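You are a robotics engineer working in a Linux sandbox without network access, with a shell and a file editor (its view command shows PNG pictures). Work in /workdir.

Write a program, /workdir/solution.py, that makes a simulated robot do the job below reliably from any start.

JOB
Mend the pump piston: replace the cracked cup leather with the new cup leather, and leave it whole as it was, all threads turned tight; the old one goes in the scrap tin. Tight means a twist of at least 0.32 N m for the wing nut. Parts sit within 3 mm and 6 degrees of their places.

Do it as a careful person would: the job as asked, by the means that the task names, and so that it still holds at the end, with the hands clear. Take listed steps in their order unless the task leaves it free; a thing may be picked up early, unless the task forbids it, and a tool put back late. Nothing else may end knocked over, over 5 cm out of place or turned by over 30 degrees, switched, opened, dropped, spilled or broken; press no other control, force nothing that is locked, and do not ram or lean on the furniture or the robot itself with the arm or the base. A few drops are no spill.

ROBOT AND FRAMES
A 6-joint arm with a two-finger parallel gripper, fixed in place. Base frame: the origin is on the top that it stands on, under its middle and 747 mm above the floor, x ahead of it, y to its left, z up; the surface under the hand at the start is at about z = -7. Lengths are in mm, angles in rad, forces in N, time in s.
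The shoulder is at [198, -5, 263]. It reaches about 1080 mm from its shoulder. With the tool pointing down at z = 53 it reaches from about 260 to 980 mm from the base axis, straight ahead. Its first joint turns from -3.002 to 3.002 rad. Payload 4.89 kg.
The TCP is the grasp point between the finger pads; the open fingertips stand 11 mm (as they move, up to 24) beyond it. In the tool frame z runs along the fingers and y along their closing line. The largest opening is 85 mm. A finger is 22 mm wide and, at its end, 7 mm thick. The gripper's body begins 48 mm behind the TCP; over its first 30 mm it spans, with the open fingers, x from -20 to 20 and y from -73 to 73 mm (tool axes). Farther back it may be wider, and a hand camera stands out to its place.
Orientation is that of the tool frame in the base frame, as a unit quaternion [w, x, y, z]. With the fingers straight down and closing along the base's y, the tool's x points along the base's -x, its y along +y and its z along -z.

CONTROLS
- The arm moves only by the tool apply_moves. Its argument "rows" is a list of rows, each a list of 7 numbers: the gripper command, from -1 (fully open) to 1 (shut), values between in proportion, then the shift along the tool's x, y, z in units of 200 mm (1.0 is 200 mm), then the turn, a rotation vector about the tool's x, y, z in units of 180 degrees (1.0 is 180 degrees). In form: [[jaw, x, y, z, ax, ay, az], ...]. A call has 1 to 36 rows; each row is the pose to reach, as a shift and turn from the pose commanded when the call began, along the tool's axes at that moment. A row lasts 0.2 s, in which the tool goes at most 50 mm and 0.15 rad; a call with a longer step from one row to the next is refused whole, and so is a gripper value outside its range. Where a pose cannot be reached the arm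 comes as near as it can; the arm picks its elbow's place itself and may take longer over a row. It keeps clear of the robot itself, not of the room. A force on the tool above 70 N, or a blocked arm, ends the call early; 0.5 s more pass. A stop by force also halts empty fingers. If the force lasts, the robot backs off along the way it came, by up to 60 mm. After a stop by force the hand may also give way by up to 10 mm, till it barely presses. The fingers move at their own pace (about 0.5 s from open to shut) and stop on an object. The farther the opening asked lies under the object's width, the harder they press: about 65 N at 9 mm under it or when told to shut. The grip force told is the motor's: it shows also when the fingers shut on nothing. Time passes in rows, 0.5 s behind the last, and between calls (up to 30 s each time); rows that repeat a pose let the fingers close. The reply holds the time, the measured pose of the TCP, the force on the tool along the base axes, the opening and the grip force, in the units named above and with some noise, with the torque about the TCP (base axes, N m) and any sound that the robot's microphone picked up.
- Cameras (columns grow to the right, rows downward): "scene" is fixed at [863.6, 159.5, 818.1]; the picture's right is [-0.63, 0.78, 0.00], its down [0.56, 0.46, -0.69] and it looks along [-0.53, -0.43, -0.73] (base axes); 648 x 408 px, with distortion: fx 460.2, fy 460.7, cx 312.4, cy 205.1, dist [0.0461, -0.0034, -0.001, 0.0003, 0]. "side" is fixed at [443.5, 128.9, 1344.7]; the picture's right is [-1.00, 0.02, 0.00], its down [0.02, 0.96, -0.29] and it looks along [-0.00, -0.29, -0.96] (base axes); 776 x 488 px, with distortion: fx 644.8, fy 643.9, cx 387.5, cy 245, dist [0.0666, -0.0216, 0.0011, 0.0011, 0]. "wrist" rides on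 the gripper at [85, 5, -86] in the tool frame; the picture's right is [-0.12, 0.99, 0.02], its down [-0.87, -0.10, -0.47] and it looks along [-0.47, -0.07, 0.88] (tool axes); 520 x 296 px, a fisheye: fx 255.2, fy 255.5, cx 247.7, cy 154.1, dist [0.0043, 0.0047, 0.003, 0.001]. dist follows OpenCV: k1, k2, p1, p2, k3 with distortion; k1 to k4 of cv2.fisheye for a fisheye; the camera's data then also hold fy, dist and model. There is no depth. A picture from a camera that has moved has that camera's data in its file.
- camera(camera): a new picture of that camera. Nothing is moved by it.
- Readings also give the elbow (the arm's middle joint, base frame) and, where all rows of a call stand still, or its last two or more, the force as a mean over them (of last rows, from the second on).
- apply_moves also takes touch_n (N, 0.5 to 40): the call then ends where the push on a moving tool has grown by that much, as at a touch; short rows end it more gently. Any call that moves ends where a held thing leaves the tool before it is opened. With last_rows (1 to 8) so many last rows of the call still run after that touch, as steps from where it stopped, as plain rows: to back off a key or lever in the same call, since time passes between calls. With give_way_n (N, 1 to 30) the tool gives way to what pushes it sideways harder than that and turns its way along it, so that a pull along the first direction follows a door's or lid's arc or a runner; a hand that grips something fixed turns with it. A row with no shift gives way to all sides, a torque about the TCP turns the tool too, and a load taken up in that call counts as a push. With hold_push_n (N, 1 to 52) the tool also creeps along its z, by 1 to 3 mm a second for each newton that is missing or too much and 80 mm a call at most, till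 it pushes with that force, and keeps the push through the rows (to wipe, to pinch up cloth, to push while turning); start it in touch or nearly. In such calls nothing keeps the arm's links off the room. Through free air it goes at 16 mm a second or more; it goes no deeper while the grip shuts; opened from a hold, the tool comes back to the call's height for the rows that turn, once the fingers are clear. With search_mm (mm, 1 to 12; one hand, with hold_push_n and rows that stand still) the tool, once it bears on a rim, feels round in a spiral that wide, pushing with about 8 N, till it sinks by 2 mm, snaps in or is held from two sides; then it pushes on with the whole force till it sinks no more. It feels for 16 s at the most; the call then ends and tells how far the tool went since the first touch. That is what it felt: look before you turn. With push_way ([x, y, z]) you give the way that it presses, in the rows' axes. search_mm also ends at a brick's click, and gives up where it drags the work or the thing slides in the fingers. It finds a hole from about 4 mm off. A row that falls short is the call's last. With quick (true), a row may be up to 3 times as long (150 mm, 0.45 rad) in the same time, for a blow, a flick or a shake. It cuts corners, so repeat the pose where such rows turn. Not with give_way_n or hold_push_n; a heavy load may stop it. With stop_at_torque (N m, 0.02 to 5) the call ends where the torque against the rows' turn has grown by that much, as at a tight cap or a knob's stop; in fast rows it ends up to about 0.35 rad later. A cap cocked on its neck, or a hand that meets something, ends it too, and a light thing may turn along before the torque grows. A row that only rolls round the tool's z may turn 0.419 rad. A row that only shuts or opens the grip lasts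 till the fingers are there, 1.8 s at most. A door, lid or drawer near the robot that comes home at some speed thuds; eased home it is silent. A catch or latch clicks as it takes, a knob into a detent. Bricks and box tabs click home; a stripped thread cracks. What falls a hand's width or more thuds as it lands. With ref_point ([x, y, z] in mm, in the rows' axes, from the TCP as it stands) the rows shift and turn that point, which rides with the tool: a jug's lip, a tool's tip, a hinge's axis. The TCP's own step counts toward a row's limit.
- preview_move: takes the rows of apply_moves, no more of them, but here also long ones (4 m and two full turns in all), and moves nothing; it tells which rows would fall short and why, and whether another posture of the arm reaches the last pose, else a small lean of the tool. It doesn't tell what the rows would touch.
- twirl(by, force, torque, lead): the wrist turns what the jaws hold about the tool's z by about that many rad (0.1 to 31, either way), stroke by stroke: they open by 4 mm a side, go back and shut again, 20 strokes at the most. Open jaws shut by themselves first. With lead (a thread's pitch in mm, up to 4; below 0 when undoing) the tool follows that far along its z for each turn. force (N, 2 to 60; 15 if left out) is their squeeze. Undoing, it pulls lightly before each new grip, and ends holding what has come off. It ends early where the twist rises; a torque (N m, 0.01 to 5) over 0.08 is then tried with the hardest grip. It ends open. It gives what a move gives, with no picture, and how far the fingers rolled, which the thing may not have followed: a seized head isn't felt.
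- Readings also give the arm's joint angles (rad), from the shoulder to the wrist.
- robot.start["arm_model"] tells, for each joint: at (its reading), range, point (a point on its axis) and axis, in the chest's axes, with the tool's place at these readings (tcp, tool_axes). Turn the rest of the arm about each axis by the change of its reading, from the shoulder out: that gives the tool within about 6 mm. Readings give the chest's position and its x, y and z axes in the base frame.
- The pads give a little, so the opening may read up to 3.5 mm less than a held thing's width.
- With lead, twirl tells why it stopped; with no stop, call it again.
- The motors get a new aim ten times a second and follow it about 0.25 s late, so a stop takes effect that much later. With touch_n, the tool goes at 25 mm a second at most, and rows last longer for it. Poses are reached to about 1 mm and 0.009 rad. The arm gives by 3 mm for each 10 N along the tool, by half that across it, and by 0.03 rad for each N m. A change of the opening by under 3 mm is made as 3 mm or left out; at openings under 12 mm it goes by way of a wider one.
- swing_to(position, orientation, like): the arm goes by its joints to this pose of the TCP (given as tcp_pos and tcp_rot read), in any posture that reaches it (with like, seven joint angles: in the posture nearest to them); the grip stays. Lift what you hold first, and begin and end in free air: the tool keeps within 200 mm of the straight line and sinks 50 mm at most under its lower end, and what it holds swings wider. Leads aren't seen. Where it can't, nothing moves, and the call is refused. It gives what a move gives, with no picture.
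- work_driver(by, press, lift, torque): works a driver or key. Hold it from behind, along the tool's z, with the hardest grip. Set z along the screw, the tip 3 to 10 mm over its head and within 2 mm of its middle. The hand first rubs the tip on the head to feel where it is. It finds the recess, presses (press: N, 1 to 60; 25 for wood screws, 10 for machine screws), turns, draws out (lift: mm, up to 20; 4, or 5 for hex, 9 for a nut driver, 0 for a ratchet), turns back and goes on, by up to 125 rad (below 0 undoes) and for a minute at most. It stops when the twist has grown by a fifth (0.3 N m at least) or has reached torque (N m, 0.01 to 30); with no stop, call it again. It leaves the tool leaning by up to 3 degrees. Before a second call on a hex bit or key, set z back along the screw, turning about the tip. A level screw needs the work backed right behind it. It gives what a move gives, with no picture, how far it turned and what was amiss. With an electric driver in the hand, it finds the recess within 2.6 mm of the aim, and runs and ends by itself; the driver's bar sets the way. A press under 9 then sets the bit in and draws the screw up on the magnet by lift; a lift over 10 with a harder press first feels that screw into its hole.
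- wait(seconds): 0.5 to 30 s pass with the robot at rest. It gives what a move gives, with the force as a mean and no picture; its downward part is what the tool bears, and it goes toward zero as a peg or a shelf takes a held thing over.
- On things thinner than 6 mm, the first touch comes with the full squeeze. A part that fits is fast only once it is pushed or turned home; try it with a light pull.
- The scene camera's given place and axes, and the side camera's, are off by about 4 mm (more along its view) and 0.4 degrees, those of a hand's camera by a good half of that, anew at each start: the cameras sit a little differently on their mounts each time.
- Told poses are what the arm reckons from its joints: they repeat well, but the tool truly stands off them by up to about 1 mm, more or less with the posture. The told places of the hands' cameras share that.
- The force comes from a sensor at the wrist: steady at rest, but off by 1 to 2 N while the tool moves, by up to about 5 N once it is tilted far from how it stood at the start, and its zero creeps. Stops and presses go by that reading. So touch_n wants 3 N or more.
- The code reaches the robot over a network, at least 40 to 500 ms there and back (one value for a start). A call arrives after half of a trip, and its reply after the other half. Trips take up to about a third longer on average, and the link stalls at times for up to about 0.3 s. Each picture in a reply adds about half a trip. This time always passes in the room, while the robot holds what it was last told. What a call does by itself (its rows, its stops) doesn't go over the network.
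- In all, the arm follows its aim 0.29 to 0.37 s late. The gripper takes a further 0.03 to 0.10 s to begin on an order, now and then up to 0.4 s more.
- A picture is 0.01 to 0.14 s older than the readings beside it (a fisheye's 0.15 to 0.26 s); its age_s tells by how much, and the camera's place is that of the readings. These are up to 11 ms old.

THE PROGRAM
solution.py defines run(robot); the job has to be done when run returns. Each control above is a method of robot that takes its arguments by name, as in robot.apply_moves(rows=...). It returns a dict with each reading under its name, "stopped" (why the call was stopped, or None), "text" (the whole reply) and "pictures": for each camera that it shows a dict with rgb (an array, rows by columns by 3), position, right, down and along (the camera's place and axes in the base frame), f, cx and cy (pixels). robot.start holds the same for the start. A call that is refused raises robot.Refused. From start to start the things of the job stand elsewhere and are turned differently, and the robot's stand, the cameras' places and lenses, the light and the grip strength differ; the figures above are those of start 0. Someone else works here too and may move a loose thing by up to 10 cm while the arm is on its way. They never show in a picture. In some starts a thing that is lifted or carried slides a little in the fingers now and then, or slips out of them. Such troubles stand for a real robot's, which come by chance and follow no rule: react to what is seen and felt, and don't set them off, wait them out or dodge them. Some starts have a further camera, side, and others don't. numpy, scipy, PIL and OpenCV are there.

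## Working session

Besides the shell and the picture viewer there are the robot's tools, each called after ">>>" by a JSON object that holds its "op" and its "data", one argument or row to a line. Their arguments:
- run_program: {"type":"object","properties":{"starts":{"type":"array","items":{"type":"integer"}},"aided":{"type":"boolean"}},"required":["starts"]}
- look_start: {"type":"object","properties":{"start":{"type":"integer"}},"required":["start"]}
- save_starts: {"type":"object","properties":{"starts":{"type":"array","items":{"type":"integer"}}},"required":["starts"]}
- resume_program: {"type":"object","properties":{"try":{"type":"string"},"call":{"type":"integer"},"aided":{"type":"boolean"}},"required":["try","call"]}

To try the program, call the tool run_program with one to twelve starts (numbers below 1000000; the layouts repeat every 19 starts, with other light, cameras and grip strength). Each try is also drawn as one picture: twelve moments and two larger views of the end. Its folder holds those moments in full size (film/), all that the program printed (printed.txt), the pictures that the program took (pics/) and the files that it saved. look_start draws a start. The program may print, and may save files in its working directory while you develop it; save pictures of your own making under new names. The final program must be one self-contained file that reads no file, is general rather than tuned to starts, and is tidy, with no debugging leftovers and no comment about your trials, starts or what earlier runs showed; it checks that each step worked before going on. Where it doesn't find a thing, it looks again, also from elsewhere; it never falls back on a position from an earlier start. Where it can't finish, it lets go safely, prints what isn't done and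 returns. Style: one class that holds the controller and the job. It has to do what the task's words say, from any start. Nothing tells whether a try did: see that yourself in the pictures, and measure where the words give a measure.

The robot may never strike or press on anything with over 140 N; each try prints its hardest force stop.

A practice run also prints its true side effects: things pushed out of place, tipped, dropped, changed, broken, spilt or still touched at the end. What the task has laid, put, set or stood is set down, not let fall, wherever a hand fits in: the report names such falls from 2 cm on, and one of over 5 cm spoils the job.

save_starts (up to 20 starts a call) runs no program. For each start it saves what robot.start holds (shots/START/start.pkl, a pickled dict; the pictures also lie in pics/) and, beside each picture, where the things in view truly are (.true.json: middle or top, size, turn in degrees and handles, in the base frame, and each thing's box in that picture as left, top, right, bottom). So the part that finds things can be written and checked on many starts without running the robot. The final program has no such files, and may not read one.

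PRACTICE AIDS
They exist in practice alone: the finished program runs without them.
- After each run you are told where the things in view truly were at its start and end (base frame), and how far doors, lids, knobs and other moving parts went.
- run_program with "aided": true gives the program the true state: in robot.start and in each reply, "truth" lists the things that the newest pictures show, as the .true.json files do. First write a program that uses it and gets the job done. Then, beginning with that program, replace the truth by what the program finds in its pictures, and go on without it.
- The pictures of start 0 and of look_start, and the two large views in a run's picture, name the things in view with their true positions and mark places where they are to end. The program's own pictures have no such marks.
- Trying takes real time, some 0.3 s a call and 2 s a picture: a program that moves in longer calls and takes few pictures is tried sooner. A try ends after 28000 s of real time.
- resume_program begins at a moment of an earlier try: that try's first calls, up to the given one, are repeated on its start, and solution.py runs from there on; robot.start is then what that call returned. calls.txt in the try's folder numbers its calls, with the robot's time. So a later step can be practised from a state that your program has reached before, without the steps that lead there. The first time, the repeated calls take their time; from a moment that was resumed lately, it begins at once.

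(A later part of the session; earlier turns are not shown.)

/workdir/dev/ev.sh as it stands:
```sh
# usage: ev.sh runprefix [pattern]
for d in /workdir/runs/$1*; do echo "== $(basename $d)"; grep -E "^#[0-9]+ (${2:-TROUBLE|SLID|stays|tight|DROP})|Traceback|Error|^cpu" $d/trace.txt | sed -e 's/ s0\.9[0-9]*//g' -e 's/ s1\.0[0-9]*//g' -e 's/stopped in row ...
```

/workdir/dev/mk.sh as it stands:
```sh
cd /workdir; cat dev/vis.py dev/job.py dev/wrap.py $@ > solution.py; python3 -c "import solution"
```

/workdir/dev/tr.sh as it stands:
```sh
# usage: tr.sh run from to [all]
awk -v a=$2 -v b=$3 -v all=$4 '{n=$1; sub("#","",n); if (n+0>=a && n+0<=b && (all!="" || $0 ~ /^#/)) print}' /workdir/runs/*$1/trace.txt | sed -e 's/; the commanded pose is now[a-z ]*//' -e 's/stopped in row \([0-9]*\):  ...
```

>>> {"op": "run_program", "data": {
  "starts": [1017,1018,1019,1020,1021,1022,1023,1024,1025,1026]
}}

```text
start 1017: the program ran to its end; ended at 758 s after 346 calls; force stops 0; side effects: none; picture: runs/059_start1017/film.png
truly, at the start (base frame, mm): piston jig middle [167.0, -489.0, 75.0], turned -27.0 degrees; piston plate middle [167.0, -489.0, 78.0], turned -27.0 degrees; cup leather middle [310.0, -220.0, 5.0], turned 157.0 degrees; brass spreader middle [167.0, -489.0, 100.0], turned -27.0 degrees; valve cage middle [167.0, -489.0, 127.0], turned -27.0 degrees; wing nut middle [167.0, -489.0, 155.0], turned -27.0 degrees; cracked cup leather middle [167.0, -489.0, 91.0], turned -27.0 degrees; scrap tin top [237.0, -748.0, 2.0], turned -74.0 degrees; spares board middle [198.0, -206.0, 2.0], turned 97.0 degrees; frog game leaflet middle [578.0, -171.0, 121.0], turned -86.0 degrees
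truly, at the end (base frame, mm): piston jig middle [170.0, -491.0, 75.0], turned -38.0 degrees; piston plate middle [169.0, -492.0, 78.0], turned -38.0 degrees; cup leather middle [170.0, -492.0, 91.0], turned 133.0 degrees; brass spreader middle [170.0, -491.0, 100.0], turned -64.0 degrees; valve cage middle [170.0, -491.0, 127.0], turned -38.0 degrees; wing nut middle [170.0, -491.0, 154.0], turned 112.0 degrees; cracked cup leather middle [239.0, -750.0, 9.0], turned 144.0 degrees; scrap tin top [237.0, -748.0, 2.0], turned -74.0 degrees; scrap tin middle [237.0, -748.0, 13.0], turned -74.0 degrees; spares board middle [198.0, -206.0, 2.0], turned 97.0 degrees; pump piston leaflet middle [522.0, -635.0, 121.0], turned -106.0 degrees

start 1018: the program ran to its end; ended at 809 s after 392 calls; force stops 0; side effects: none; picture: runs/059_start1018/film.png
truly, at the start (base frame, mm): piston jig middle [412.0, -277.0, 67.0], turned -45.0 degrees; piston plate middle [412.0, -277.0, 71.0], turned -45.0 degrees; cup leather middle [365.0, -106.0, -1.0], turned 85.0 degrees; brass spreader middle [412.0, -277.0, 91.0], turned -45.0 degrees; valve cage middle [412.0, -277.0, 118.0], turned -45.0 degrees; wing nut middle [412.0, -277.0, 145.0], turned -45.0 degrees; cracked cup leather middle [412.0, -277.0, 83.0], turned -45.0 degrees; scrap tin top [618.0, -407.0, -4.0], turned -42.0 degrees; spares board middle [267.0, -87.0, -4.0], turned -44.0 degrees; scrap tin middle [618.0, -407.0, 7.0], turned -42.0 degrees
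truly, at the end (base frame, mm): piston jig middle [411.0, -274.0, 67.0], turned -46.0 degrees; piston plate middle [411.0, -274.0, 71.0], turned -46.0 degrees; cup leather middle [411.0, -274.0, 83.0], turned 84.0 degrees; brass spreader middle [411.0, -273.0, 91.0], turned -47.0 degrees; valve cage middle [411.0, -273.0, 118.0], turned -15.0 degrees; wing nut middle [411.0, -274.0, 144.0], turned 35.0 degrees; cracked cup leather middle [617.0, -409.0, 3.0], turned -61.0 degrees; scrap tin top [618.0, -407.0, -4.0], turned -42.0 degrees; spares board middle [267.0, -87.0, -4.0], turned -44.0 degrees; scrap tin middle [618.0, -407.0, 7.0], turned -42.0 degrees

start 1019: the program ran to its end; ended at 701 s after 324 calls; force stops 0; side effects: none; picture: runs/059_start1019/film.png
truly, at the start (base frame, mm): piston jig middle [253.0, -448.0, 78.0], turned -59.0 degrees; piston plate middle [253.0, -448.0, 82.0], turned -59.0 degrees; cup leather middle [319.0, -198.0, 16.0], turned 150.0 degrees; brass spreader middle [253.0, -448.0, 104.0], turned -59.0 degrees; valve cage middle [253.0, -448.0, 131.0], turned -59.0 degrees; wing nut middle [253.0, -448.0, 159.0], turned -59.0 degrees; cracked cup leather middle [253.0, -448.0, 95.0], turned -59.0 degrees; scrap tin top [262.0, -684.0, 4.0], turned -85.0 degrees; frog game leaflet middle [619.0, -223.0, 129.0], turned -97.0 degrees; pump piston leaflet middle [504.0, -718.0, 129.0], turned -84.0 degrees
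truly, at the end (base frame, mm): piston jig middle [253.0, -447.0, 78.0], turned -59.0 degrees; piston plate middle [253.0, -448.0, 82.0], turned -59.0 degrees; cup leather middle [253.0, -448.0, 95.0], turned 150.0 degrees; brass spreader middle [254.0, -447.0, 103.0], turned -60.0 degrees; valve cage middle [253.0, -447.0, 131.0], turned -31.0 degrees; wing nut middle [253.0, -447.0, 159.0], turned -103.0 degrees; cracked cup leather middle [266.0, -684.0, 12.0], turned 82.0 degrees; scrap tin top [262.0, -684.0, 4.0], turned -85.0 degrees; scrap tin middle [262.0, -684.0, 15.0], turned -85.0 degrees; spares board middle [300.0, -212.0, 4.0], turned -103.0 degrees; pump piston leaflet middle [504.0, -718.0, 129.0], turned -84.0 degrees

start 1020: the program ran to its end; ended at 655 s after 355 calls; force stops 1, the hardest at 70 N; side effects: none; picture: runs/059_start1020/film.png
truly, at the start (base frame, mm): piston jig middle [501.0, -296.0, 76.0], turned -134.0 degrees; piston plate middle [501.0, -296.0, 80.0], turned -134.0 degrees; cup leather middle [679.0, -173.0, 15.0], turned 43.0 degrees; brass spreader middle [501.0, -296.0, 101.0], turned -134.0 degrees; valve cage middle [501.0, -296.0, 129.0], turned -134.0 degrees; wing nut middle [501.0, -296.0, 156.0], turned -134.0 degrees; cracked cup leather middle [501.0, -296.0, 93.0], turned -134.0 degrees; scrap tin top [317.0, -227.0, 3.0], turned -141.0 degrees; pump piston leaflet middle [304.0, -592.0, 132.0], turned -172.0 degrees; scrap tin middle [317.0, -227.0, 15.0], turned -141.0 degrees
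truly, at the end (base frame, mm): piston jig middle [500.0, -294.0, 76.0], turned -135.0 degrees; piston plate middle [501.0, -294.0, 80.0], turned -135.0 degrees; cup leather middle [501.0, -294.0, 92.0], turned 12.0 degrees; brass spreader middle [501.0, -294.0, 101.0], turned -161.0 degrees; valve cage middle [501.0, -294.0, 128.0], turned -166.0 degrees; wing nut middle [500.0, -294.0, 156.0], turned -153.0 degrees; cracked cup leather middle [317.0, -228.0, 11.0], turned 178.0 degrees; scrap tin top [317.0, -227.0, 3.0], turned -141.0 degrees; scrap tin middle [317.0, -227.0, 15.0], turned -141.0 degrees; spares board middle [688.0, -194.0, 3.0], turned 157.0 degrees; pump piston leaflet middle [304.0, -592.0, 132.0], turned -172.0 degrees

start 1021: the program ran to its end; ended at 815 s after 383 calls; force stops 0; side effects: none; picture: runs/059_start1021/film.png
truly, at the start (base frame, mm): piston jig middle [431.0, -372.0, 77.0], turned 113.0 degrees; piston plate middle [431.0, -372.0, 80.0], turned 113.0 degrees; cup leather middle [609.0, -338.0, 15.0], turned 92.0 degrees; brass spreader middle [431.0, -372.0, 102.0], turned 113.0 degrees; valve cage middle [431.0, -372.0, 129.0], turned 113.0 degrees; wing nut middle [431.0, -372.0, 156.0], turned 113.0 degrees; cracked cup leather middle [431.0, -372.0, 93.0], turned 113.0 degrees; scrap tin top [169.0, -334.0, 3.0], turned 151.0 degrees; pump piston leaflet middle [232.0, -580.0, 126.0], turned 180.0 degrees; scrap tin middle [169.0, -334.0, 15.0], turned 151.0 degrees; spares board middle [590.0, -383.0, 3.0], turned -166.0 degrees
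truly, at the end (base frame, mm): piston jig middle [429.0, -371.0, 77.0], turned 113.0 degrees; piston plate middle [429.0, -371.0, 80.0], turned 112.0 degrees; cup leather middle [429.0, -371.0, 93.0], turned 32.0 degrees; brass spreader middle [429.0, -370.0, 101.0], turned 52.0 degrees; valve cage middle [429.0, -370.0, 129.0], turned 81.0 degrees; wing nut middle [429.0, -371.0, 156.0], turned 89.0 degrees; cracked cup leather middle [167.0, -335.0, 11.0], turned 120.0 degrees; scrap tin top [169.0, -334.0, 3.0], turned 151.0 degrees; spares board middle [590.0, -383.0, 3.0], turned -166.0 degrees; pump piston leaflet middle [232.0, -580.0, 126.0], turned 180.0 degrees; scrap tin middle [169.0, -334.0, 15.0], turned 151.0 degrees

start 1022: the program ran to its end; ended at 904 s after 419 calls; force stops 0; side effects: none; picture: runs/059_start1022/film.png
truly, at the start (base frame, mm): piston jig middle [447.0, -413.0, 75.0], turned 155.0 degrees; piston plate middle [447.0, -413.0, 78.0], turned 155.0 degrees; cup leather middle [673.0, -249.0, 13.0], turned 28.0 degrees; brass spreader middle [447.0, -413.0, 100.0], turned 155.0 degrees; valve cage middle [447.0, -413.0, 127.0], turned 155.0 degrees; wing nut middle [447.0, -413.0, 155.0], turned 155.0 degrees; cracked cup leather middle [447.0, -413.0, 91.0], turned 155.0 degrees; scrap tin top [187.0, -276.0, 0.0], turned 172.0 degrees
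truly, at the end (base frame, mm): piston jig middle [448.0, -414.0, 75.0], turned 155.0 degrees; piston plate middle [448.0, -414.0, 78.0], turned 155.0 degrees; cup leather middle [448.0, -415.0, 91.0], turned -3.0 degrees; brass spreader middle [448.0, -414.0, 99.0], turned -175.0 degrees; valve cage middle [449.0, -414.0, 127.0], turned -160.0 degrees; wing nut middle [448.0, -414.0, 154.0], turned 85.0 degrees; cracked cup leather middle [187.0, -278.0, 8.0], turned -156.0 degrees; scrap tin top [187.0, -276.0, 0.0], turned 172.0 degrees; frog game leaflet middle [690.0, -637.0, 127.0], turned 180.0 degrees; spares board middle [684.0, -279.0, 1.0], turned -158.0 degrees; scrap tin middle [187.0, -276.0, 11.0], turned 172.0 degrees

start 1023: the program ran to its end; ended at 829 s after 403 calls; force stops 0; side effects: pp cage on the floor; picture: runs/059_start1023/film.png
truly, at the start (base frame, mm): piston jig middle [486.0, -176.0, 71.0], turned 179.0 degrees; piston plate middle [486.0, -176.0, 74.0], turned 179.0 degrees; cup leather middle [780.0, -326.0, 8.0], turned 16.0 degrees; brass spreader middle [486.0, -176.0, 96.0], turned 179.0 degrees; valve cage middle [486.0, -176.0, 123.0], turned 179.0 degrees; wing nut middle [486.0, -176.0, 151.0], turned 179.0 degrees; cracked cup leather middle [486.0, -176.0, 87.0], turned 179.0 degrees; scrap tin top [255.0, -306.0, -3.0], turned -175.0 degrees; spares board middle [733.0, -266.0, -3.0], turned 172.0 degrees
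truly, at the end (base frame, mm): piston jig middle [485.0, -176.0, 71.0], turned 179.0 degrees; piston plate middle [485.0, -176.0, 74.0], turned 179.0 degrees; cup leather middle [780.0, -326.0, 8.0], turned 16.0 degrees; brass spreader middle [485.0, -176.0, 96.0], turned 179.0 degrees; valve cage middle [634.0, 367.0, -729.0], turned 166.0 degrees; wing nut middle [600.0, -311.0, 5.0], turned -66.0 degrees; cracked cup leather middle [485.0, -176.0, 87.0], turned 179.0 degrees; scrap tin top [255.0, -306.0, -3.0], turned -175.0 degrees; pump piston leaflet middle [254.0, -556.0, 132.0], turned -164.0 degrees; scrap tin middle [255.0, -306.0, 8.0], turned -175.0 degrees
Stopped: the valve cage was not found. Not done: take the valve cage off; take the spreader off; put the old leather in the scrap tin; put the new leather on; put the spreader on; put the valve cage on; put the wing nut on; tighten the wing nut.

start 1024: the program ran to its end; ended at 801 s after 408 calls; force stops 1, the hardest at 70 N; side effects: none; picture: runs/059_start1024/film.png
truly, at the start (base frame, mm): piston jig middle [533.0, -278.0, 73.0], turned -150.0 degrees; piston plate middle [533.0, -278.0, 76.0], turned -150.0 degrees; cup leather middle [725.0, -230.0, 12.0], turned -89.0 degrees; brass spreader middle [533.0, -278.0, 98.0], turned -150.0 degrees; valve cage middle [533.0, -278.0, 125.0], turned -150.0 degrees; wing nut middle [533.0, -278.0, 152.0], turned -150.0 degrees; cracked cup leather middle [533.0, -278.0, 89.0], turned -150.0 degrees; scrap tin top [320.0, -301.0, -1.0], turned -176.0 degrees; spares board middle [700.0, -167.0, 0.0], turned 158.0 degrees; scrap tin middle [320.0, -301.0, 10.0], turned -176.0 degrees
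truly, at the end (base frame, mm): piston jig middle [535.0, -280.0, 73.0], turned -152.0 degrees; piston plate middle [535.0, -279.0, 76.0], turned -150.0 degrees; cup leather middle [536.0, -280.0, 89.0], turned -90.0 degrees; brass spreader middle [535.0, -280.0, 97.0], turned 151.0 degrees; valve cage middle [535.0, -280.0, 125.0], turned -120.0 degrees; wing nut middle [535.0, -280.0, 152.0], turned 147.0 degrees; cracked cup leather middle [321.0, -303.0, 7.0], turned -117.0 degrees; scrap tin top [320.0, -301.0, -1.0], turned -176.0 degrees; spares board middle [700.0, -167.0, 0.0], turned 159.0 degrees; scrap tin middle [320.0, -301.0, 10.0], turned -176.0 degrees; frog game leaflet middle [802.0, -559.0, 136.0], turned -177.0 degrees

start 1025: the program ran to its end; ended at 957 s after 484 calls; force stops 0; side effects: none; picture: runs/059_start1025/film.png
truly, at the start (base frame, mm): piston jig middle [196.0, 512.0, 73.0], turned -52.0 degrees; piston plate middle [196.0, 512.0, 76.0], turned -52.0 degrees; cup leather middle [216.0, 665.0, 15.0], turned 179.0 degrees; brass spreader middle [196.0, 512.0, 97.0], turned -52.0 degrees; valve cage middle [196.0, 512.0, 123.0], turned -52.0 degrees; wing nut middle [196.0, 512.0, 150.0], turned -52.0 degrees; cracked cup leather middle [196.0, 512.0, 88.0], turned -52.0 degrees; scrap tin top [261.0, 270.0, 2.0], turned -84.0 degrees; pump piston leaflet middle [512.0, 184.0, 134.0], turned -93.0 degrees; scrap tin middle [261.0, 270.0, 13.0], turned -84.0 degrees
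truly, at the end (base frame, mm): piston jig middle [193.0, 512.0, 73.0], turned -53.0 degrees; piston plate middle [194.0, 512.0, 76.0], turned -51.0 degrees; cup leather middle [193.0, 513.0, 88.0], turned -121.0 degrees; brass spreader middle [193.0, 512.0, 97.0], turned -51.0 degrees; valve cage middle [193.0, 512.0, 123.0], turned -53.0 degrees; wing nut middle [193.0, 512.0, 149.0], turned -131.0 degrees; cracked cup leather middle [261.0, 268.0, 10.0], turned 133.0 degrees; scrap tin top [261.0, 270.0, 2.0], turned -84.0 degrees; spares board middle [185.0, 681.0, 3.0], turned -93.0 degrees; scrap tin middle [261.0, 270.0, 13.0], turned -84.0 degrees

start 1026: the program ran to its end; ended at 722 s after 375 calls; force stops 0; side effects: none; picture: runs/059_start1026/film.png
truly, at the start (base frame, mm): piston jig middle [516.0, -309.0, 70.0], turned 141.0 degrees; piston plate middle [516.0, -309.0, 74.0], turned 141.0 degrees; cup leather middle [686.0, -250.0, 10.0], turned 169.0 degrees; brass spreader middle [516.0, -309.0, 95.0], turned 141.0 degrees; valve cage middle [516.0, -309.0, 122.0], turned 141.0 degrees; wing nut middle [516.0, -309.0, 149.0], turned 141.0 degrees; cracked cup leather middle [516.0, -309.0, 86.0], turned 141.0 degrees; scrap tin top [289.0, -255.0, -3.0], turned 163.0 degrees; spares board middle [729.0, -259.0, -2.0], turned -150.0 degrees; scrap tin middle [289.0, -255.0, 8.0], turned 163.0 degrees; pump piston leaflet middle [324.0, -544.0, 137.0], turned -175.0 degrees; frog game leaflet middle [803.0, -514.0, 137.0], turned -174.0 degrees
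truly, at the end (base frame, mm): piston jig middle [516.0, -309.0, 70.0], turned 136.0 degrees; piston plate middle [517.0, -309.0, 74.0], turned 133.0 degrees; cup leather middle [517.0, -308.0, 86.0], turned 109.0 degrees; brass spreader middle [516.0, -308.0, 95.0], turned 77.0 degrees; valve cage middle [516.0, -308.0, 122.0], turned 104.0 degrees; wing nut middle [516.0, -309.0, 149.0], turned 99.0 degrees; cracked cup leather middle [289.0, -257.0, 5.0], turned 71.0 degrees; scrap tin top [289.0, -255.0, -3.0], turned 163.0 degrees; pump piston leaflet middle [324.0, -544.0, 137.0], turned -175.0 degrees; spares board middle [729.0, -259.0, -2.0], turned -150.0 degrees; scrap tin middle [289.0, -255.0, 8.0], turned 163.0 degrees; frog game leaflet middle [803.0, -514.0, 137.0], turned -174.0 degrees
```

View /workdir/runs/059_start1023/film.png

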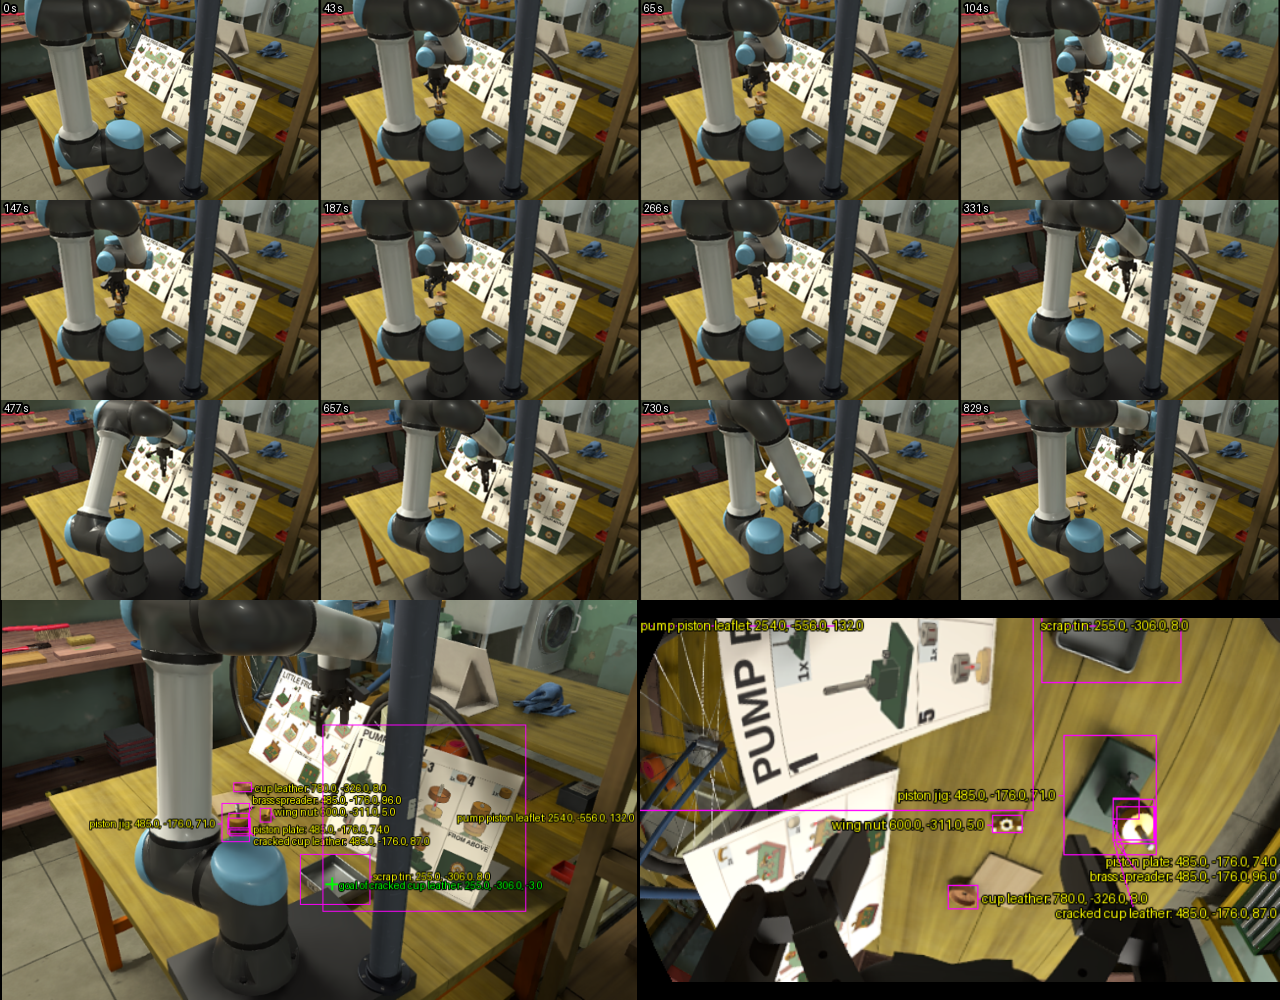

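```bash
cd /workdir && ls runs/059_start1023/pics | grep png | head -40 | tr '\n' ' '; echo; awk '{printf "%s:%s:%s ", $1, $2, substr($4,1,1)}' runs/059_start1023/calls.txt | cut -c1-1500; echo; grep -v -E "apply_moves$|camera$" runs/059_start1020/calls.txt runs/059_start1024/calls.txt | head; cat dev/mont.py
```

```text
000_scene.png 000_side.png 000_wrist.png 005_wrist.png 007_wrist.png 010_wrist.png 012_wrist.png 015_wrist.png 017_wrist.png 019_wrist.png 022_wrist.png 025_wrist.png 027_wrist.png 045_wrist.png 048_wrist.png 108_wrist.png 116_wrist.png 118_wrist.png 120_wrist.png 122_wrist.png 125_wrist.png 127_wrist.png 129_wrist.png 131_wrist.png 138_wrist.png 144_wrist.png 146_wrist.png 162_wrist.png 164_wrist.png 167_wrist.png 169_wrist.png 171_wrist.png 173_wrist.png 176_wrist.png 178_wrist.png 180_wrist.png 182_wrist.png 184_wrist.png 187_wrist.png 190_wrist.png 
1:2.9:a 2:8.8:a 3:10.1:a 4:10.3:c 5:12.2:a 6:12.4:c 7:14.4:a 8:14.5:c 9:16.5:a 10:16.6:c 11:20.0:a 12:20.1:c 13:22.1:a 14:22.2:c 15:24.2:a 16:24.3:c 17:26.3:a 18:26.4:c 19:36.2:a 20:36.3:c 21:39.1:a 22:39.2:c 23:42.6:a 24:43.9:a 25:45.3:a 26:46.5:a 27:48.0:a 28:50.3:a 29:51.9:a 30:53.2:a 31:54.5:a 32:55.9:a 33:58.6:a 34:59.9:a 35:62.0:a 36:62.1:c 37:64.9:a 38:65.1:c 39:68.0:a 40:69.2:a 41:70.9:a 42:72.7:a 43:74.2:a 44:76.7:a 45:77.6:a 46:81.7:a 47:84.2:a 48:88.3:a 49:90.8:a 50:94.7:a 51:97.2:a 52:101.1:a 53:103.7:a 54:107.5:a 55:110.1:a 56:114.1:a 57:116.7:a 58:120.6:a 59:123.1:a 60:124.6:a 61:125.6:a 62:129.6:a 63:132.2:a 64:133.7:a 65:134.6:a 66:138.5:a 67:141.0:a 68:142.5:a 69:143.5:a 70:147.3:a 71:149.9:a 72:151.4:a 73:152.3:a 74:156.3:a 75:158.8:a 76:160.3:a 77:161.2:a 78:165.1:a 79:167.6:a 80:169.2:a 81:170.4:a 82:175.1:a 83:175.2:c 84:178.4:a 85:179.5:a 86:180.8:a 87:181.9:a 88:184.2:a 89:187.4:a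 90:187.5:c 91:190.3:a 92:190.4:c 93:193.2:a 94:193.3:c 95:196.1:a 96:196.2:c 97:200.2:a 98:200.3:c 99:202.7:a 100:202.8:c 101:205.2:a 102:205.4:c 103:207.8:a 104:207.9:c 105:212.5:a 106:214.3:a 107:215.8:a 108:217.1:a 109:222.0:a 110:222.2:c 111:225.3:a 112:226.6:a 113:228.1:a 114:231.4:a 115:231.6:c 116:234.4:a 117:234.5:c 118:237.3:a 119:238.4:a 120:240.4:a 121:242.3:a 122:244.1:a 123:247.0:a 124:250.0:a 125:251.2:a 126:252.5:a 127:253.6:a 128:255.2:a 129:258.3:a 130:259.6:a 131:259.7:c 132:262.5:a 133:262.6:c 134:265.7:a 135:265.8:c 136:268.6:a 137:268.7:c 138:272.6:a 139:2

import sys,pickle,numpy as np,cv2
def montage(ims,cols,path,labels=None):
    h=max(i.shape[0] for i in ims); w=max(i.shape[1] for i in ims)
    rows=(len(ims)+cols-1)//cols
    out=np.zeros((rows*h,cols*w,3),np.uint8)
    for k,i in enumerate(ims):
        y,x=k//cols*h,k%cols*w
        out[y:y+i.shape[0],x:x+i.shape[1]]=i if i.ndim==3 else i[:,:,None]
        if labels: cv2.putText(out,str(labels[k]),(x+3,y+14),0,0.45,(255,255,0),1,cv2.LINE_AA)
    cv2.imwrite(path,out[:,:,::-1])
if __name__=='__main__':
    log=pickle.load(open(sys.argv[1]+'/log.pkl','rb'))
    idx=eval(sys.argv[2]) if sys.argv[2]!='all' else range(len(log)); sc=float(sys.argv[3]); cols=int(sys.argv[4])
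    crop=eval(sys.argv[5]) if len(sys.argv)>5 else None
    ims=[]
    for i in idx:
        im=log[i]['pic']['rgb']
        if crop: im=im[crop[1]:crop[3],crop[0]:crop[2]]
        ims.append(cv2.resize(im,None,fx=sc,fy=sc,interpolation=cv2.INTER_CUBIC))
    montage(ims,cols,'my/m.png',[f"{i} {log[i]['tag']}" for i in idx])
```

```bash
cd /workdir && sh dev/mk.sh
```

```text
(no output)
```

>>> {"op": "run_program", "data": {
  "starts": [1023,1020,1024],
  "aided": true
}}

```text
start 1023: the program ran to its end; ended at 794 s after 391 calls; force stops 0; side effects: none; picture: runs/060_start1023/film.png
truly, at the start (base frame, mm): piston jig middle [486.0, -176.0, 71.0], turned 179.0 degrees; piston plate middle [486.0, -176.0, 74.0], turned 179.0 degrees; cup leather middle [780.0, -326.0, 8.0], turned 16.0 degrees; brass spreader middle [486.0, -176.0, 96.0], turned 179.0 degrees; valve cage middle [486.0, -176.0, 123.0], turned 179.0 degrees; wing nut middle [486.0, -176.0, 151.0], turned 179.0 degrees; cracked cup leather middle [486.0, -176.0, 87.0], turned 179.0 degrees; scrap tin top [255.0, -306.0, -3.0], turned -175.0 degrees; spares board middle [733.0, -266.0, -3.0], turned 172.0 degrees
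truly, at the end (base frame, mm): piston jig middle [485.0, -175.0, 71.0], turned 179.0 degrees; piston plate middle [485.0, -175.0, 74.0], turned 180.0 degrees; cup leather middle [485.0, -175.0, 87.0], turned 154.0 degrees; brass spreader middle [485.0, -175.0, 96.0], turned -180.0 degrees; valve cage middle [485.0, -175.0, 123.0], turned 178.0 degrees; wing nut middle [485.0, -175.0, 151.0], turned 65.0 degrees; cracked cup leather middle [253.0, -309.0, 5.0], turned -172.0 degrees; scrap tin top [255.0, -306.0, -3.0], turned -175.0 degrees; scrap tin middle [255.0, -306.0, 8.0], turned -175.0 degrees; spares board middle [732.0, -265.0, -3.0], turned 171.0 degrees

start 1020: the program ran to its end; ended at 976 s after 486 calls; force stops 1, the hardest at 93 N; side effects: none; picture: runs/060_start1020/film.png
truly, at the start (base frame, mm): piston jig middle [501.0, -296.0, 76.0], turned -134.0 degrees; piston plate middle [501.0, -296.0, 80.0], turned -134.0 degrees; cup leather middle [679.0, -173.0, 15.0], turned 43.0 degrees; brass spreader middle [501.0, -296.0, 101.0], turned -134.0 degrees; valve cage middle [501.0, -296.0, 129.0], turned -134.0 degrees; wing nut middle [501.0, -296.0, 156.0], turned -134.0 degrees; cracked cup leather middle [501.0, -296.0, 93.0], turned -134.0 degrees; scrap tin top [317.0, -227.0, 3.0], turned -141.0 degrees; pump piston leaflet middle [304.0, -592.0, 132.0], turned -172.0 degrees; scrap tin middle [317.0, -227.0, 15.0], turned -141.0 degrees
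truly, at the end (base frame, mm): piston jig middle [501.0, -295.0, 76.0], turned -135.0 degrees; piston plate middle [501.0, -295.0, 80.0], turned -135.0 degrees; cup leather middle [501.0, -295.0, 92.0], turned 14.0 degrees; brass spreader middle [501.0, -294.0, 101.0], turned -129.0 degrees; valve cage middle [501.0, -295.0, 128.0], turned -106.0 degrees; wing nut middle [501.0, -295.0, 156.0], turned -153.0 degrees; cracked cup leather middle [318.0, -228.0, 11.0], turned 168.0 degrees; scrap tin top [318.0, -227.0, 3.0], turned -141.0 degrees; scrap tin middle [318.0, -227.0, 15.0], turned -141.0 degrees; spares board middle [696.0, -208.0, 3.0], turned 156.0 degrees; pump piston leaflet middle [304.0, -592.0, 132.0], turned -172.0 degrees

start 1024: the program ran to its end; ended at 754 s after 374 calls; force stops 0; side effects: none; picture: runs/060_start1024/film.png
truly, at the start (base frame, mm): piston jig middle [533.0, -278.0, 73.0], turned -150.0 degrees; piston plate middle [533.0, -278.0, 76.0], turned -150.0 degrees; cup leather middle [725.0, -230.0, 12.0], turned -89.0 degrees; brass spreader middle [533.0, -278.0, 98.0], turned -150.0 degrees; valve cage middle [533.0, -278.0, 125.0], turned -150.0 degrees; wing nut middle [533.0, -278.0, 152.0], turned -150.0 degrees; cracked cup leather middle [533.0, -278.0, 89.0], turned -150.0 degrees; scrap tin top [320.0, -301.0, -1.0], turned -176.0 degrees; spares board middle [700.0, -167.0, 0.0], turned 158.0 degrees; scrap tin middle [320.0, -301.0, 10.0], turned -176.0 degrees
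truly, at the end (base frame, mm): piston jig middle [537.0, -279.0, 73.0], turned -151.0 degrees; piston plate middle [537.0, -279.0, 76.0], turned -147.0 degrees; cup leather middle [537.0, -279.0, 89.0], turned -90.0 degrees; brass spreader middle [537.0, -278.0, 97.0], turned 150.0 degrees; valve cage middle [537.0, -279.0, 125.0], turned -125.0 degrees; wing nut middle [537.0, -279.0, 152.0], turned -79.0 degrees; cracked cup leather middle [321.0, -302.0, 7.0], turned -128.0 degrees; scrap tin top [320.0, -301.0, -1.0], turned -176.0 degrees; spares board middle [700.0, -167.0, 0.0], turned 159.0 degrees; scrap tin middle [320.0, -301.0, 10.0], turned -176.0 degrees; frog game leaflet middle [802.0, -559.0, 136.0], turned -177.0 degrees
```

```bash
cd /workdir && cp dev/final_v1.py solution.py; W=170 sh dev/ev.sh 060; sh dev/tr.sh 060_start1023 114 135 all
```

```text
== 060_start1020
#75 TROUBLE the held thing left the tool; the commanded pose is now the measured one wing nut | wing nut [498 -130] z-1 y-72 t0
#95 TROUBLE the wing nut is not in the fingers wing nut | wing nut [445 -95] z-1 y-75 t0
#129 TROUBLE the held thing left the tool; the commanded pose is now the measured one wing nut | wing nut [671 -109] z-3 y-103 t90
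#164 SLID 0.11 0.48
#218 TROUBLE the force on the tool passed its limit at 93 N (the readings are from after the stop); the commanded pose is now the measured one valve cage | valve cage [40
#257 stays spr 14.8 30.8
#274 stays old 43.4 -8.81
#428 tight [0.06 0.07 0.06] 24 [0.06 0.05 0.05 0.05 0.06 0.07 0.06 0.05 0.04 0.05 0.05 0.06] | piston jig [500 -295] z-1 y-134 t0 | wing nut [500 -295] z144 y55 t0
#478 tight [0.05 0.06 0.04] 38 [0.13 0.17 0.16 0.24 0.27 0.32 0.23 0.39 0.51 0.61 0.84 0.93] | piston jig [501 -295] z-1 y-135 t0 | wing nut [501 -295] z143 y-153 t0
cpu 140
== 060_start1023
#110 stays spr 21.0 31.1
#127 stays old 52.6 15.2
#147 SLID 0.60 0.74
#154 TROUBLE the held thing left the tool; the commanded pose is now the measured one new leather | new leather [449 41] z-8 y-150 t0
#202 TROUBLE the held thing left the tool; the commanded pose is now the measured one spreader | spreader [528 -6] z-8 y-179 t0
#341 tight [0.06 0.06 0.05] 24 [0.05 0.05 0.04 0.05 0.07 0.03 0.05 0.04 0.06 0.05 0.04 0.04] | piston jig [485 -176] z-8 y179 t0 | wing nut [485 -176] z138 y-114 t0
#383 tight [0.02 0.04 0.04] 30 [0.08 0.07 0.08 0.11 0.19 0.25 0.31 0.40 0.44 0.57 0.72 0.81] | piston jig [485 -175] z-8 y179 t0 | wing nut [485 -175] z138 y65 t0
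cpu 45
== 060_start1024
#110 stays spr 17.0 66.9
#127 stays old 59.5 17.3
#130 SLID 0.52 0.60
#183 TROUBLE the held thing left the tool; the commanded pose is now the measured one valve cage | valve cage [593 -114] z-5 y-119 t0
#222 SLID 0.54 0.62
#291 tight [0.05 0.05 0.06] 13 [0.05 0.05 0.06 0.05 0.06 0.06 0.04 0.06 0.05 0.04 0.04 0.05] | piston jig [536 -278] z-5 y-151 t0 | wing nut [536 -278] z140 y-121 t0
#328 tight [0.03 0.01 0.01] 25 [0.02 0.01 0.02 0.04 0.03 0.03 0.02 0.02 0.04 0.04 0.03 0.01] | piston jig [536 -279] z-5 y-151 t0 | wing nut [536 -279] z139 y61 t0
#366 tight [0.04 0.05 0.05] 26 [0.10 0.13 0.15 0.18 0.25 0.30 0.35 0.48 0.59 0.64 0.80 0.90] | piston jig [537 -279] z-5 y-151 t0 | wing nut [537 -279] z139 y-79 t0
cpu 23
   114 t234 set_down r3 p[529.2 -5.70 30.0] y22.5 j-0.70 F[-0.30 0.40 -1.40] T[-0.01 0.00 0.02] w45.9 g78 touch3 
#114 set down spreader True -0.33 29.1 0.00 | spreader [529 -6] z-8 y180 t0
   115 t236 release r2 p[529.2 -5.70 29.9] y22.5 j-0.70 F[-0.06 0.41 0.39] T[-0.02 0.02 0.02] w59.9 g0  
   116 t237 rise r4 p[529.3 -5.80 82.1] y22.5 j-0.70 F[-0.58 0.32 0.09] T[-0.03 -0.07 0.01] w59.9 g0  
#116 STEP 5 put the old leather in the scrap tin
   117 t240 travel r13 p[485.3 -174.9 204.3] y22.5 j-1.08 F[0.03 0.37 0.09] T[-0.10 0.03 0.02] w85.3 g0  
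   119 t243 look_round r10 p[485.3 -174.7 204.0] y-157.4 j2.06 F[-0.30 0.30 0.00] T[-0.04 -0.01 0.00] w85.3 g0  
#120 see jig old leather True <[485.7 -175.4 -7.69] y-0.6 t0.0 sc0.53> 0.53 228.3 186.6 [0.12 -0.15 0.00] | old leather [485 -175] z79 y180 t0 | pisto
   121 t246 travel r8 p[485.9 -175.0 203.8] y-97.5 j1.02 F[-0.30 0.54 -0.13] T[-0.09 -0.05 0.02] w85.3 g0  
   122 t247 grip_on_rod r2 p[485.9 -175.0 203.8] y-97.5 j1.02 F[-0.26 0.57 -0.23] T[-0.13 -0.03 0.02] w85.3 g0  
   123 t249 travel r6 p[485.9 -175.0 119.3] y-97.5 j1.02 F[0.00 0.30 -0.10] T[-0.05 -0.01 0.02] w73.2 g0  
   124 t251 grip r2 p[485.7 -175.0 105.0] y-97.5 j1.02 F[0.30 0.70 0.50] T[-0.09 0.06 0.03] w73.2 g0  
   125 t252 close r3 p[485.7 -175.4 106.2] y-97.5 j1.02 F[-1.18 0.21 3.13] T[-0.03 -0.04 0.03] w48.9 g30  
#125 closed old leather <[-0.02 0.00 26.5] y180.0 t180.0> | old leather [486 -175] z79 y-180 t0
   126 t255 lifts_alone r2 p[485.7 -175.1 159.0] y-97.5 j1.02 F[-0.30 0.70 -0.60] T[-0.10 -0.03 0.01] w48.9 g30  
#127 held old leather <[0.50 0.03 25.8] y-180.0 t179.1> 0.67 [0.52 0.03 -0.68] | old leather [485 -175] z132 y-179 t0
#127 stays old 52.6 15.2
   128 t257 clear_rod r1 p[485.8 -175.0 189.4] y-97.5 j1.02 F[-0.30 0.10 0.00] T[-0.01 -0.01 0.00] w48.9 g30  
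   129 t261 travel r16 p[251.4 -305.4 299.6] y-90.0 j0.18 F[-0.10 0.17 0.19] T[-0.07 0.08 0.03] w48.9 g30  
#130 held old leather <[0.49 0.08 25.5] y180.0 t179.0> 0.69 [-0.01 0.05 -0.29] | old leather [251 -306] z272 y-172 t0
#130 tin <[253.5 -307.7 14.3] y0.0 t0.0 sc0.84> | scrap tin [255 -306] z-8 y-175 t0
   131 t264 travel r10 p[253.0 -308.1 69.0] y-90.2 j0.18 F[-0.40 0.00 0.30] T[0.00 -0.05 0.03] w48.9 g31  
#132 held old leather <[0.77 -0.02 25.5] y180.0 t179.2> 0.67 [0.28 -0.10 -0.05] | old leather [253 -308] z42 y-172 t0
   133 t268 set_down r3 p[253.4 -308.9 23.5] y-90.0 j0.18 F[-0.40 0.70 2.60] T[-0.05 -0.03 0.02] w48.9 g31 touch3 
#133 set down old leather True -0.70 16.8 0.00 | old leather [253 -309] z-3 y-172 t0
   134 t269 release r2 p[253.4 -308.9 23.5] y-90.0 j0.18 F[-0.15 0.03 0.75] T[0.00 0.00 0.02] w63.7 g0  
   135 t270 rise r4 p[253.5 -308.2 88.3] y-90.0 j0.18 F[-0.57 0.78 0.23] T[-0.05 -0.09 0.00] w63.7 g0  
```

```bash
cd /workdir && cat > dev/t23.py <<'EOF'
import glob,re,numpy as np
n=0
for f in sorted(glob.glob('runs/*/trace.txt')):
    L=open(f).read().split('\n')
    if not any('STEP 0' in l for l in L): continue
    n+=1
    for i,l in enumerate(L):
        if 'TROUBLE' in l and ('left the tool' in l or 'not in the fingers' in l) and '|' in l:
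            name=re.search(r'\| (.*?) \[',l).group(1)
            mv=[x for x in L[:i] if x.startswith('   ')][-2:]
            p=[np.array(re.search(r'p\[(.*?)\]',x).group(1).split(),float) for x in mv]
            later=[x for x in L[i+1:] if ('| '+name) in x][:2]
            m=re.search(r'\| %s \[(.*?)\] z(\S+) y\S+ t(\S+)'%name,(later or [l])[-1])
            q=np.array(m.group(1).split(),float)
            print(f[5:-10],name[:8],mv[1].split()[2][:6],'z%.0f>%.0f'%(p[0][2],p[1][2]),'went %.0f'%np.linalg.norm((p[1]-p[0])[:2]),'off %.0f z%s t%s'%(np.linalg.norm(q[:2]-p[1][:2]),m.group(2),m.group(3)))
print(n)
EOF
python3 dev/t23.py | sort -k2,2 -s; sh dev/tr.sh 060_start1020 205 222 all
```

```text
44
027_start87 new leat close z17>17 went 0 off 65 z-8 t0
027_start87 new leat close z36>36 went 0 off 121 z-8 t0
027_start87 new leat close z34>34 went 0 off 118 z-8 t0
027_start87 new leat close z33>33 went 0 off 117 z-8 t0
027_start87 new leat close z37>37 went 0 off 120 z-8 t0
027_start87 new leat close z34>34 went 0 off 118 z-8 t0
060_start1023 new leat travel z79>204 went 285 off 140 z-8 t0
027_start86 old leat set_do z60>36 went 1 off 1 z-3 t0
027_start86 spreader clear_ z124>152 went 0 off 0 z87 t0
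030_start83 spreader close z34>34 went 0 off 64 z-4 t0
030_start85 spreader pick_u z32>78 went 1 off 7 z-6 t0
032_start97 spreader travel z80>198 went 0 off 101 z87 t0
050_start121 spreader travel z79>198 went 123 off 88 z-5 t90
060_start1023 spreader pick_u z30>75 went 0 off 1 z-8 t0
027_start88 valve ca pick_u z29>74 went 0 off 8 z-1 t0
032_start96 valve ca pick_u z22>67 went 0 off 7 z-9 t0
032_start98 valve ca close z36>36 went 0 off 1887 z-747 t90
032_start98 valve ca close z29>29 went 0 off 1880 z-747 t90
032_start98 valve ca close z34>34 went 0 off 1888 z-747 t90
033_start100 valve ca grippi z24>24 went 0 off 100 z-7 t0
043_start112 valve ca grippi z71>71 went 0 off 258 z-5 t0
043_start112 valve ca pick_u z24>69 went 0 off 9 z-5 t0
050_start121 valve ca travel z71>198 went 120 off 156 z-12 t90
060_start1024 valve ca pick_u z25>70 went 1 off 2 z-5 t0
027_start85 wing nut travel z186>70 went 174 off 57 z-12 t120
027_start86 wing nut close z27>27 went 0 off 82 z-3 t0
027_start88 wing nut close z29>29 went 0 off 75 z-1 t0
032_start96 wing nut pick_u z22>67 went 0 off 3 z-9 t0
033_start106 wing nut travel z188>95 went 176 off 2 z-8 t0
060_start1020 wing nut travel z198>103 went 175 off 11 z-1 t0
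060_start1020 wing nut grippi z28>28 went 0 off 63 z-1 t0
060_start1020 wing nut travel z73>208 went 168 off 148 z-3 t90
   205 t472 rise r4 p[590.8 -115.5 88.9] y-13.0 j-0.24 F[-0.72 0.65 -0.97] T[-0.09 -0.01 0.00] w60.1 g0  
#205 STEP 3 take the valve cage off
   206 t476 travel r14 p[499.6 -294.9 208.4] y-13.0 j-0.62 F[-0.85 0.85 -0.36] T[-0.22 -0.09 0.02] w85.0 g0  
   208 t478 look_round r10 p[499.6 -294.8 208.1] y-193.3 j2.53 F[-1.00 0.90 -0.10] T[-0.13 -0.13 0.00] w85.0 g0  
#209 see jig valve cage True <[500.0 -295.0 -0.79] y45.6 t0.0 sc0.68> 0.68 399.0 258.8 [0.18 -0.08 0.00] | valve cage [500 -295] z114 y-134 t0 | pisto
   210 t482 travel r9 p[499.6 -294.6 207.9] y-103.1 j0.95 F[-0.87 0.62 -0.89] T[-0.06 -0.12 0.02] w85.0 g0  
   211 t483 grip_on_rod r2 p[499.6 -294.6 207.9] y-103.1 j0.95 F[-1.05 0.51 -0.97] T[-0.07 -0.14 0.02] w85.0 g0  
   212 t485 travel r5 p[499.7 -294.8 169.3] y-103.1 j0.95 F[-0.80 0.20 0.10] T[-0.03 -0.09 0.02] w55.4 g0  
   213 t486 grip r2 p[499.9 -294.8 144.2] y-103.1 j0.95 F[-0.60 0.40 0.10] T[-0.07 -0.08 0.01] w55.4 g0  
   214 t488 close r3 p[499.9 -294.8 144.4] y-103.1 j0.95 F[-0.89 0.59 0.37] T[-0.09 -0.11 0.01] w37.1 g81  
#214 closed valve cage <[-0.18 0.00 31.0] y31.3 t179.8> | valve cage [500 -295] z114 y-134 t0
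   215 t491 clear_rod r2 p[499.9 -294.6 197.9] y-103.1 j0.95 F[-1.30 0.10 -1.60] T[-0.02 -0.18 0.00] w37.1 g80  
   216 t495 travel r15 p[400.7 -100.5 74.9] y-103.1 j1.13 F[-0.70 0.90 -1.20] T[-0.13 -0.10 0.02] w37.1 g80  
#217 held valve cage <[-0.02 -0.05 31.7] y31.3 t179.6> 0.62 [0.17 -0.05 0.69] | valve cage [401 -100] z44 y-134 t0
   218 t498 set_down r3 p[400.9 -100.6 29.1] y-103.1 j1.13 F[-3.50 2.00 -1.40] T[-0.20 -0.35 0.01] w37.1 g82 stopped in row 3: the force on the tool p
#218 TROUBLE stopped in row 3: the force on the tool passed its limit at 93 N (the readings are from after the stop)| valve cage [401 -101] z0 y-134 t
   219 t499 let_go r2 p[401.7 -101.2 28.9] y-103.1 j1.13 F[-0.78 1.18 -0.25] T[-0.16 -0.11 0.01] w37.1 g81  
   220 t502 travel r11 p[541.1 -35.7 76.0] y-73.3 j0.92 F[-0.90 0.80 -1.00] T[-0.10 -0.12 0.01] w37.1 g81  
#221 held valve cage <[0.10 -0.07 31.1] y31.3 t179.8> 0.83 [0.12 -0.02 -0.60] | valve cage [541 -35] z47 y-104 t0
   222 t505 set_down r3 p[541.5 -35.8 28.1] y-73.3 j0.92 F[-0.90 0.80 0.30] T[-0.10 -0.18 0.02] w37.1 g80 touch3 
#222 set down valve cage True -2.21 22.2 0.00 | valve cage [542 -36] z-1 y-104 t0
```

```bash
cd /workdir && for s in 1020 1024; do python3 - <<EOF
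L=[l.split() for l in open('runs/059_start$s/calls.txt')]
t=0;o=[]
for l in L:
    d=float(l[1])-t;t=float(l[1])
    o.append(('[%s]'%l[0] if int(l[0])%10==0 else '')+('c' if l[3]=='camera' else '%.1f'%d))
print(' '.join(o));print()
EOF
done; grep -h "passed its limit" runs/*/trace.txt | grep TROUBLE | cut -c1-100 | sort | uniq | head -30; grep -l "passed its limit" runs/*/trace.txt
```

```text
2.6 5.5 1.7 c 2.0 c 2.0 c 2.0 [10]c 3.3 c 2.0 c 1.9 c 1.9 c 8.7 [20]c 2.7 c 3.8 1.6 1.3 2.5 1.1 1.7 2.3 [30]1.6 1.4 1.2 1.3 1.4 2.8 1.4 2.2 c 2.7 [40]c 2.9 1.1 1.7 1.7 1.7 2.1 4.1 2.5 4.1 [50]2.5 4.0 2.6 4.1 2.4 4.1 2.5 3.9 2.5 3.9 [60]2.5 3.9 2.5 1.5 0.9 3.9 2.5 1.5 0.9 3.9 [70]2.4 1.5 1.3 4.7 c 3.2 1.3 1.5 3.3 c [80]2.8 c 3.8 1.1 1.9 1.9 1.7 2.8 3.3 c [90]3.1 1.3 1.5 3.2 c 2.7 c 2.7 1.1 1.9 [100]1.4 1.5 2.8 c 1.9 3.5 c 2.9 1.1 3.1 [110]c 3.1 1.3 1.5 1.9 3.3 c 2.7 c 2.7 [120]c 2.7 c 4.1 c 2.3 c 2.4 1.4 1.5 [130]1.3 1.5 c 3.0 1.3 1.5 3.7 c 2.8 c [140]2.8 1.1 2.1 1.5 2.1 2.8 c 2.1 3.5 c [150]2.9 c 3.1 1.3 1.5 2.5 c 4.8 c 2.4 [160]c 4.4 1.5 2.1 1.3 3.5 c 1.1 1.5 1.9 [170]3.6 1.3 1.9 c 2.7 c 5.1 c 2.4 c [180]2.4 1.4 1.7 1.3 3.7 c 1.1 1.5 1.9 3.4 [190]1.3 1.9 c 2.8 c 4.3 c 2.4 c 2.4 [200]2.0 1.4 1.3 3.3 c 1.1 1.5 1.9 2.4 1.3 [210]1.7 c 2.8 c 5.2 c 2.3 c 3.8 1.7 [220]1.7 1.3 4.8 c 2.2 1.8 5.7 4.1 0.9 1.5 [230]0.9 1.7 4.1 c 2.8 c 3.7 c 2.7 c [240]3.5 1.1 1.7 1.7 1.7 2.1 3.9 5.7 4.3 5.4 [250]4.1 4.1 4.1 4.5 3.9 4.1 4.1 4.0 4.1 3.7 [260]0.9 1.3 1.5 c 2.7 c 3.5 2.2 1.3 2.0 [270]1.1 1.9 2.3 1.7 1.3 1.3 1.3 1.3 1.3 1.2 [280]1.3 1.3 1.3 1.3 1.3 1.3 1.3 1.3 1.3 1.3 [290]1.3 1.2 1.4 1.2 1.3 1.5 1.3 1.3 1.5 2.9 [300]1.2 2.5 c 2.7 c 3.0 1.4 2.1 1.0 1.8 [310]2.2 1.7 1.3 1.3 1.3 1.3 1.3 1.3 1.3 1.3 [320]1.3 1.3 1.3 1.3 1.3 1.3 1.3 1.3 1.3 1.2 [330]1.3 1.3 1.3 1.3 1.3 1.3 1.3 1.3 1.3 1.3 [340]1.3 1.3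 1.3 1.3 1.3 1.3 2.8 1.4 3.0 c [350]2.7 c 1.5 0.9 1.2 1.7

2.8 5.8 1.6 c 2.1 c 2.1 c 2.1 [10]c 3.4 c 2.1 c 2.1 c 2.1 c 8.9 [20]c 2.9 c 3.6 2.0 1.4 2.4 1.2 6.2 2.4 [30]1.8 1.4 1.4 1.4 3.0 1.4 2.6 c 2.9 c [40]3.5 1.2 1.9 1.8 1.6 2.4 3.9 2.6 4.0 2.6 [50]4.0 2.6 4.4 2.6 3.9 2.7 3.9 2.7 3.9 2.6 [60]4.0 2.6 4.0 2.6 1.6 1.0 4.0 2.6 1.6 1.1 [70]4.0 2.6 1.6 1.0 3.9 2.6 1.6 1.4 4.8 c [80]3.1 1.4 1.6 3.4 c 2.9 c 3.9 1.2 2.0 [90]2.0 1.6 3.0 3.4 c 3.2 1.4 1.6 3.4 c [100]2.9 c 3.0 1.2 2.4 1.5 2.2 3.0 c 2.1 [110]4.0 c 3.2 1.5 1.5 3.4 1.5 c 2.9 c [120]4.6 1.1 2.3 1.6 2.2 2.9 c 2.3 3.6 c [130]3.1 c 3.3 1.3 1.6 2.6 c 5.2 c 2.4 [140]c 3.8 1.6 1.5 1.5 3.5 c 1.4 1.6 2.0 [150]3.6 1.4 2.0 c 2.9 c 4.4 c 2.4 c [160]4.3 1.5 1.6 1.5 3.4 c 1.3 1.5 2.0 3.6 [170]1.4 2.0 c 2.9 c 6.1 c 2.5 c 3.4 [180]2.0 1.6 1.4 3.5 c 1.4 1.6 1.9 2.5 1.4 [190]1.8 c 2.9 c 4.5 c 2.4 c 2.9 1.9 [200]1.6 1.4 4.8 c 2.3 1.7 5.8 4.2 1.0 1.6 [210]1.0 1.9 2.6 c 2.9 c 2.8 c 2.9 c [220]3.6 1.2 1.8 1.8 1.7 1.9 4.0 4.2 4.1 4.2 [230]4.1 4.2 4.0 4.2 4.1 4.2 4.0 4.2 4.0 4.3 [240]4.0 4.4 4.0 2.0 1.0 1.8 2.3 c 2.9 c [250]3.9 1.4 2.0 1.1 1.7 2.4 1.9 1.4 1.4 1.4 [260]1.4 1.4 1.4 1.4 1.4 1.4 1.6 1.4 1.4 2.9 [270]1.4 2.6 c 2.9 c 3.5 1.4 2.1 1.2 1.6 [280]2.4 1.6 1.4 1.3 1.4 1.4 1.4 1.4 1.4 1.4 [290]1.4 1.4 1.4 1.4 1.4 1.4 1.5 1.4 1.4 1.3 [300]1.4 1.4 1.4 1.4 1.4 1.5 3.0 1.4 2.6 c [310]2.9 c 3.1 1.4 2.2 1.2 1.5 2.4 1.8 1.4 [320]1.5 1.4 1.4 1.4 1.4 1.4 1.4 1.4 1.4 1.4 [330]1.4 1.4 1.3 1.4 1.4 1.4 1.4 1.4 1.4 1.4 [340]1.4 1.4 1.3 3.4 1.4 2.6 c 2.9 c 3.7 [350]1.4 2.2 1.2 1.8 2.4 1.8 1.4 1.4 1.4 0.9 [360]1.2 1.2 1.5 4.8 1.4 c 2.9 c 6.2 1.4 [370]c 2.9 c 4.4 1.4 2.2 1.2 1.6 2.4 1.8 [380]1.4 1.3 1.4 1.5 1.4 1.3 1.4 1.4 1.4 1.6 [390]1.3 1.6 1.3 1.4 1.5 1.4 1.4 1.4 3.0 1.3 [400]2.2 1.4 c 2.9 c 1.8 1.0 1.4 1.8

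#218 TROUBLE stopped in row 3: the force on the tool passed its limit at 93 N (the readings are from
#299 TROUBLE stopped in row 8: the force on the tool passed its limit at 120 N (the readings are fro
#345 TROUBLE stopped in row 3: the force on the tool passed its limit at 73 N (the readings are from
runs/033_start104/trace.txt
runs/033_start106/trace.txt
runs/060_start1020/trace.txt
```

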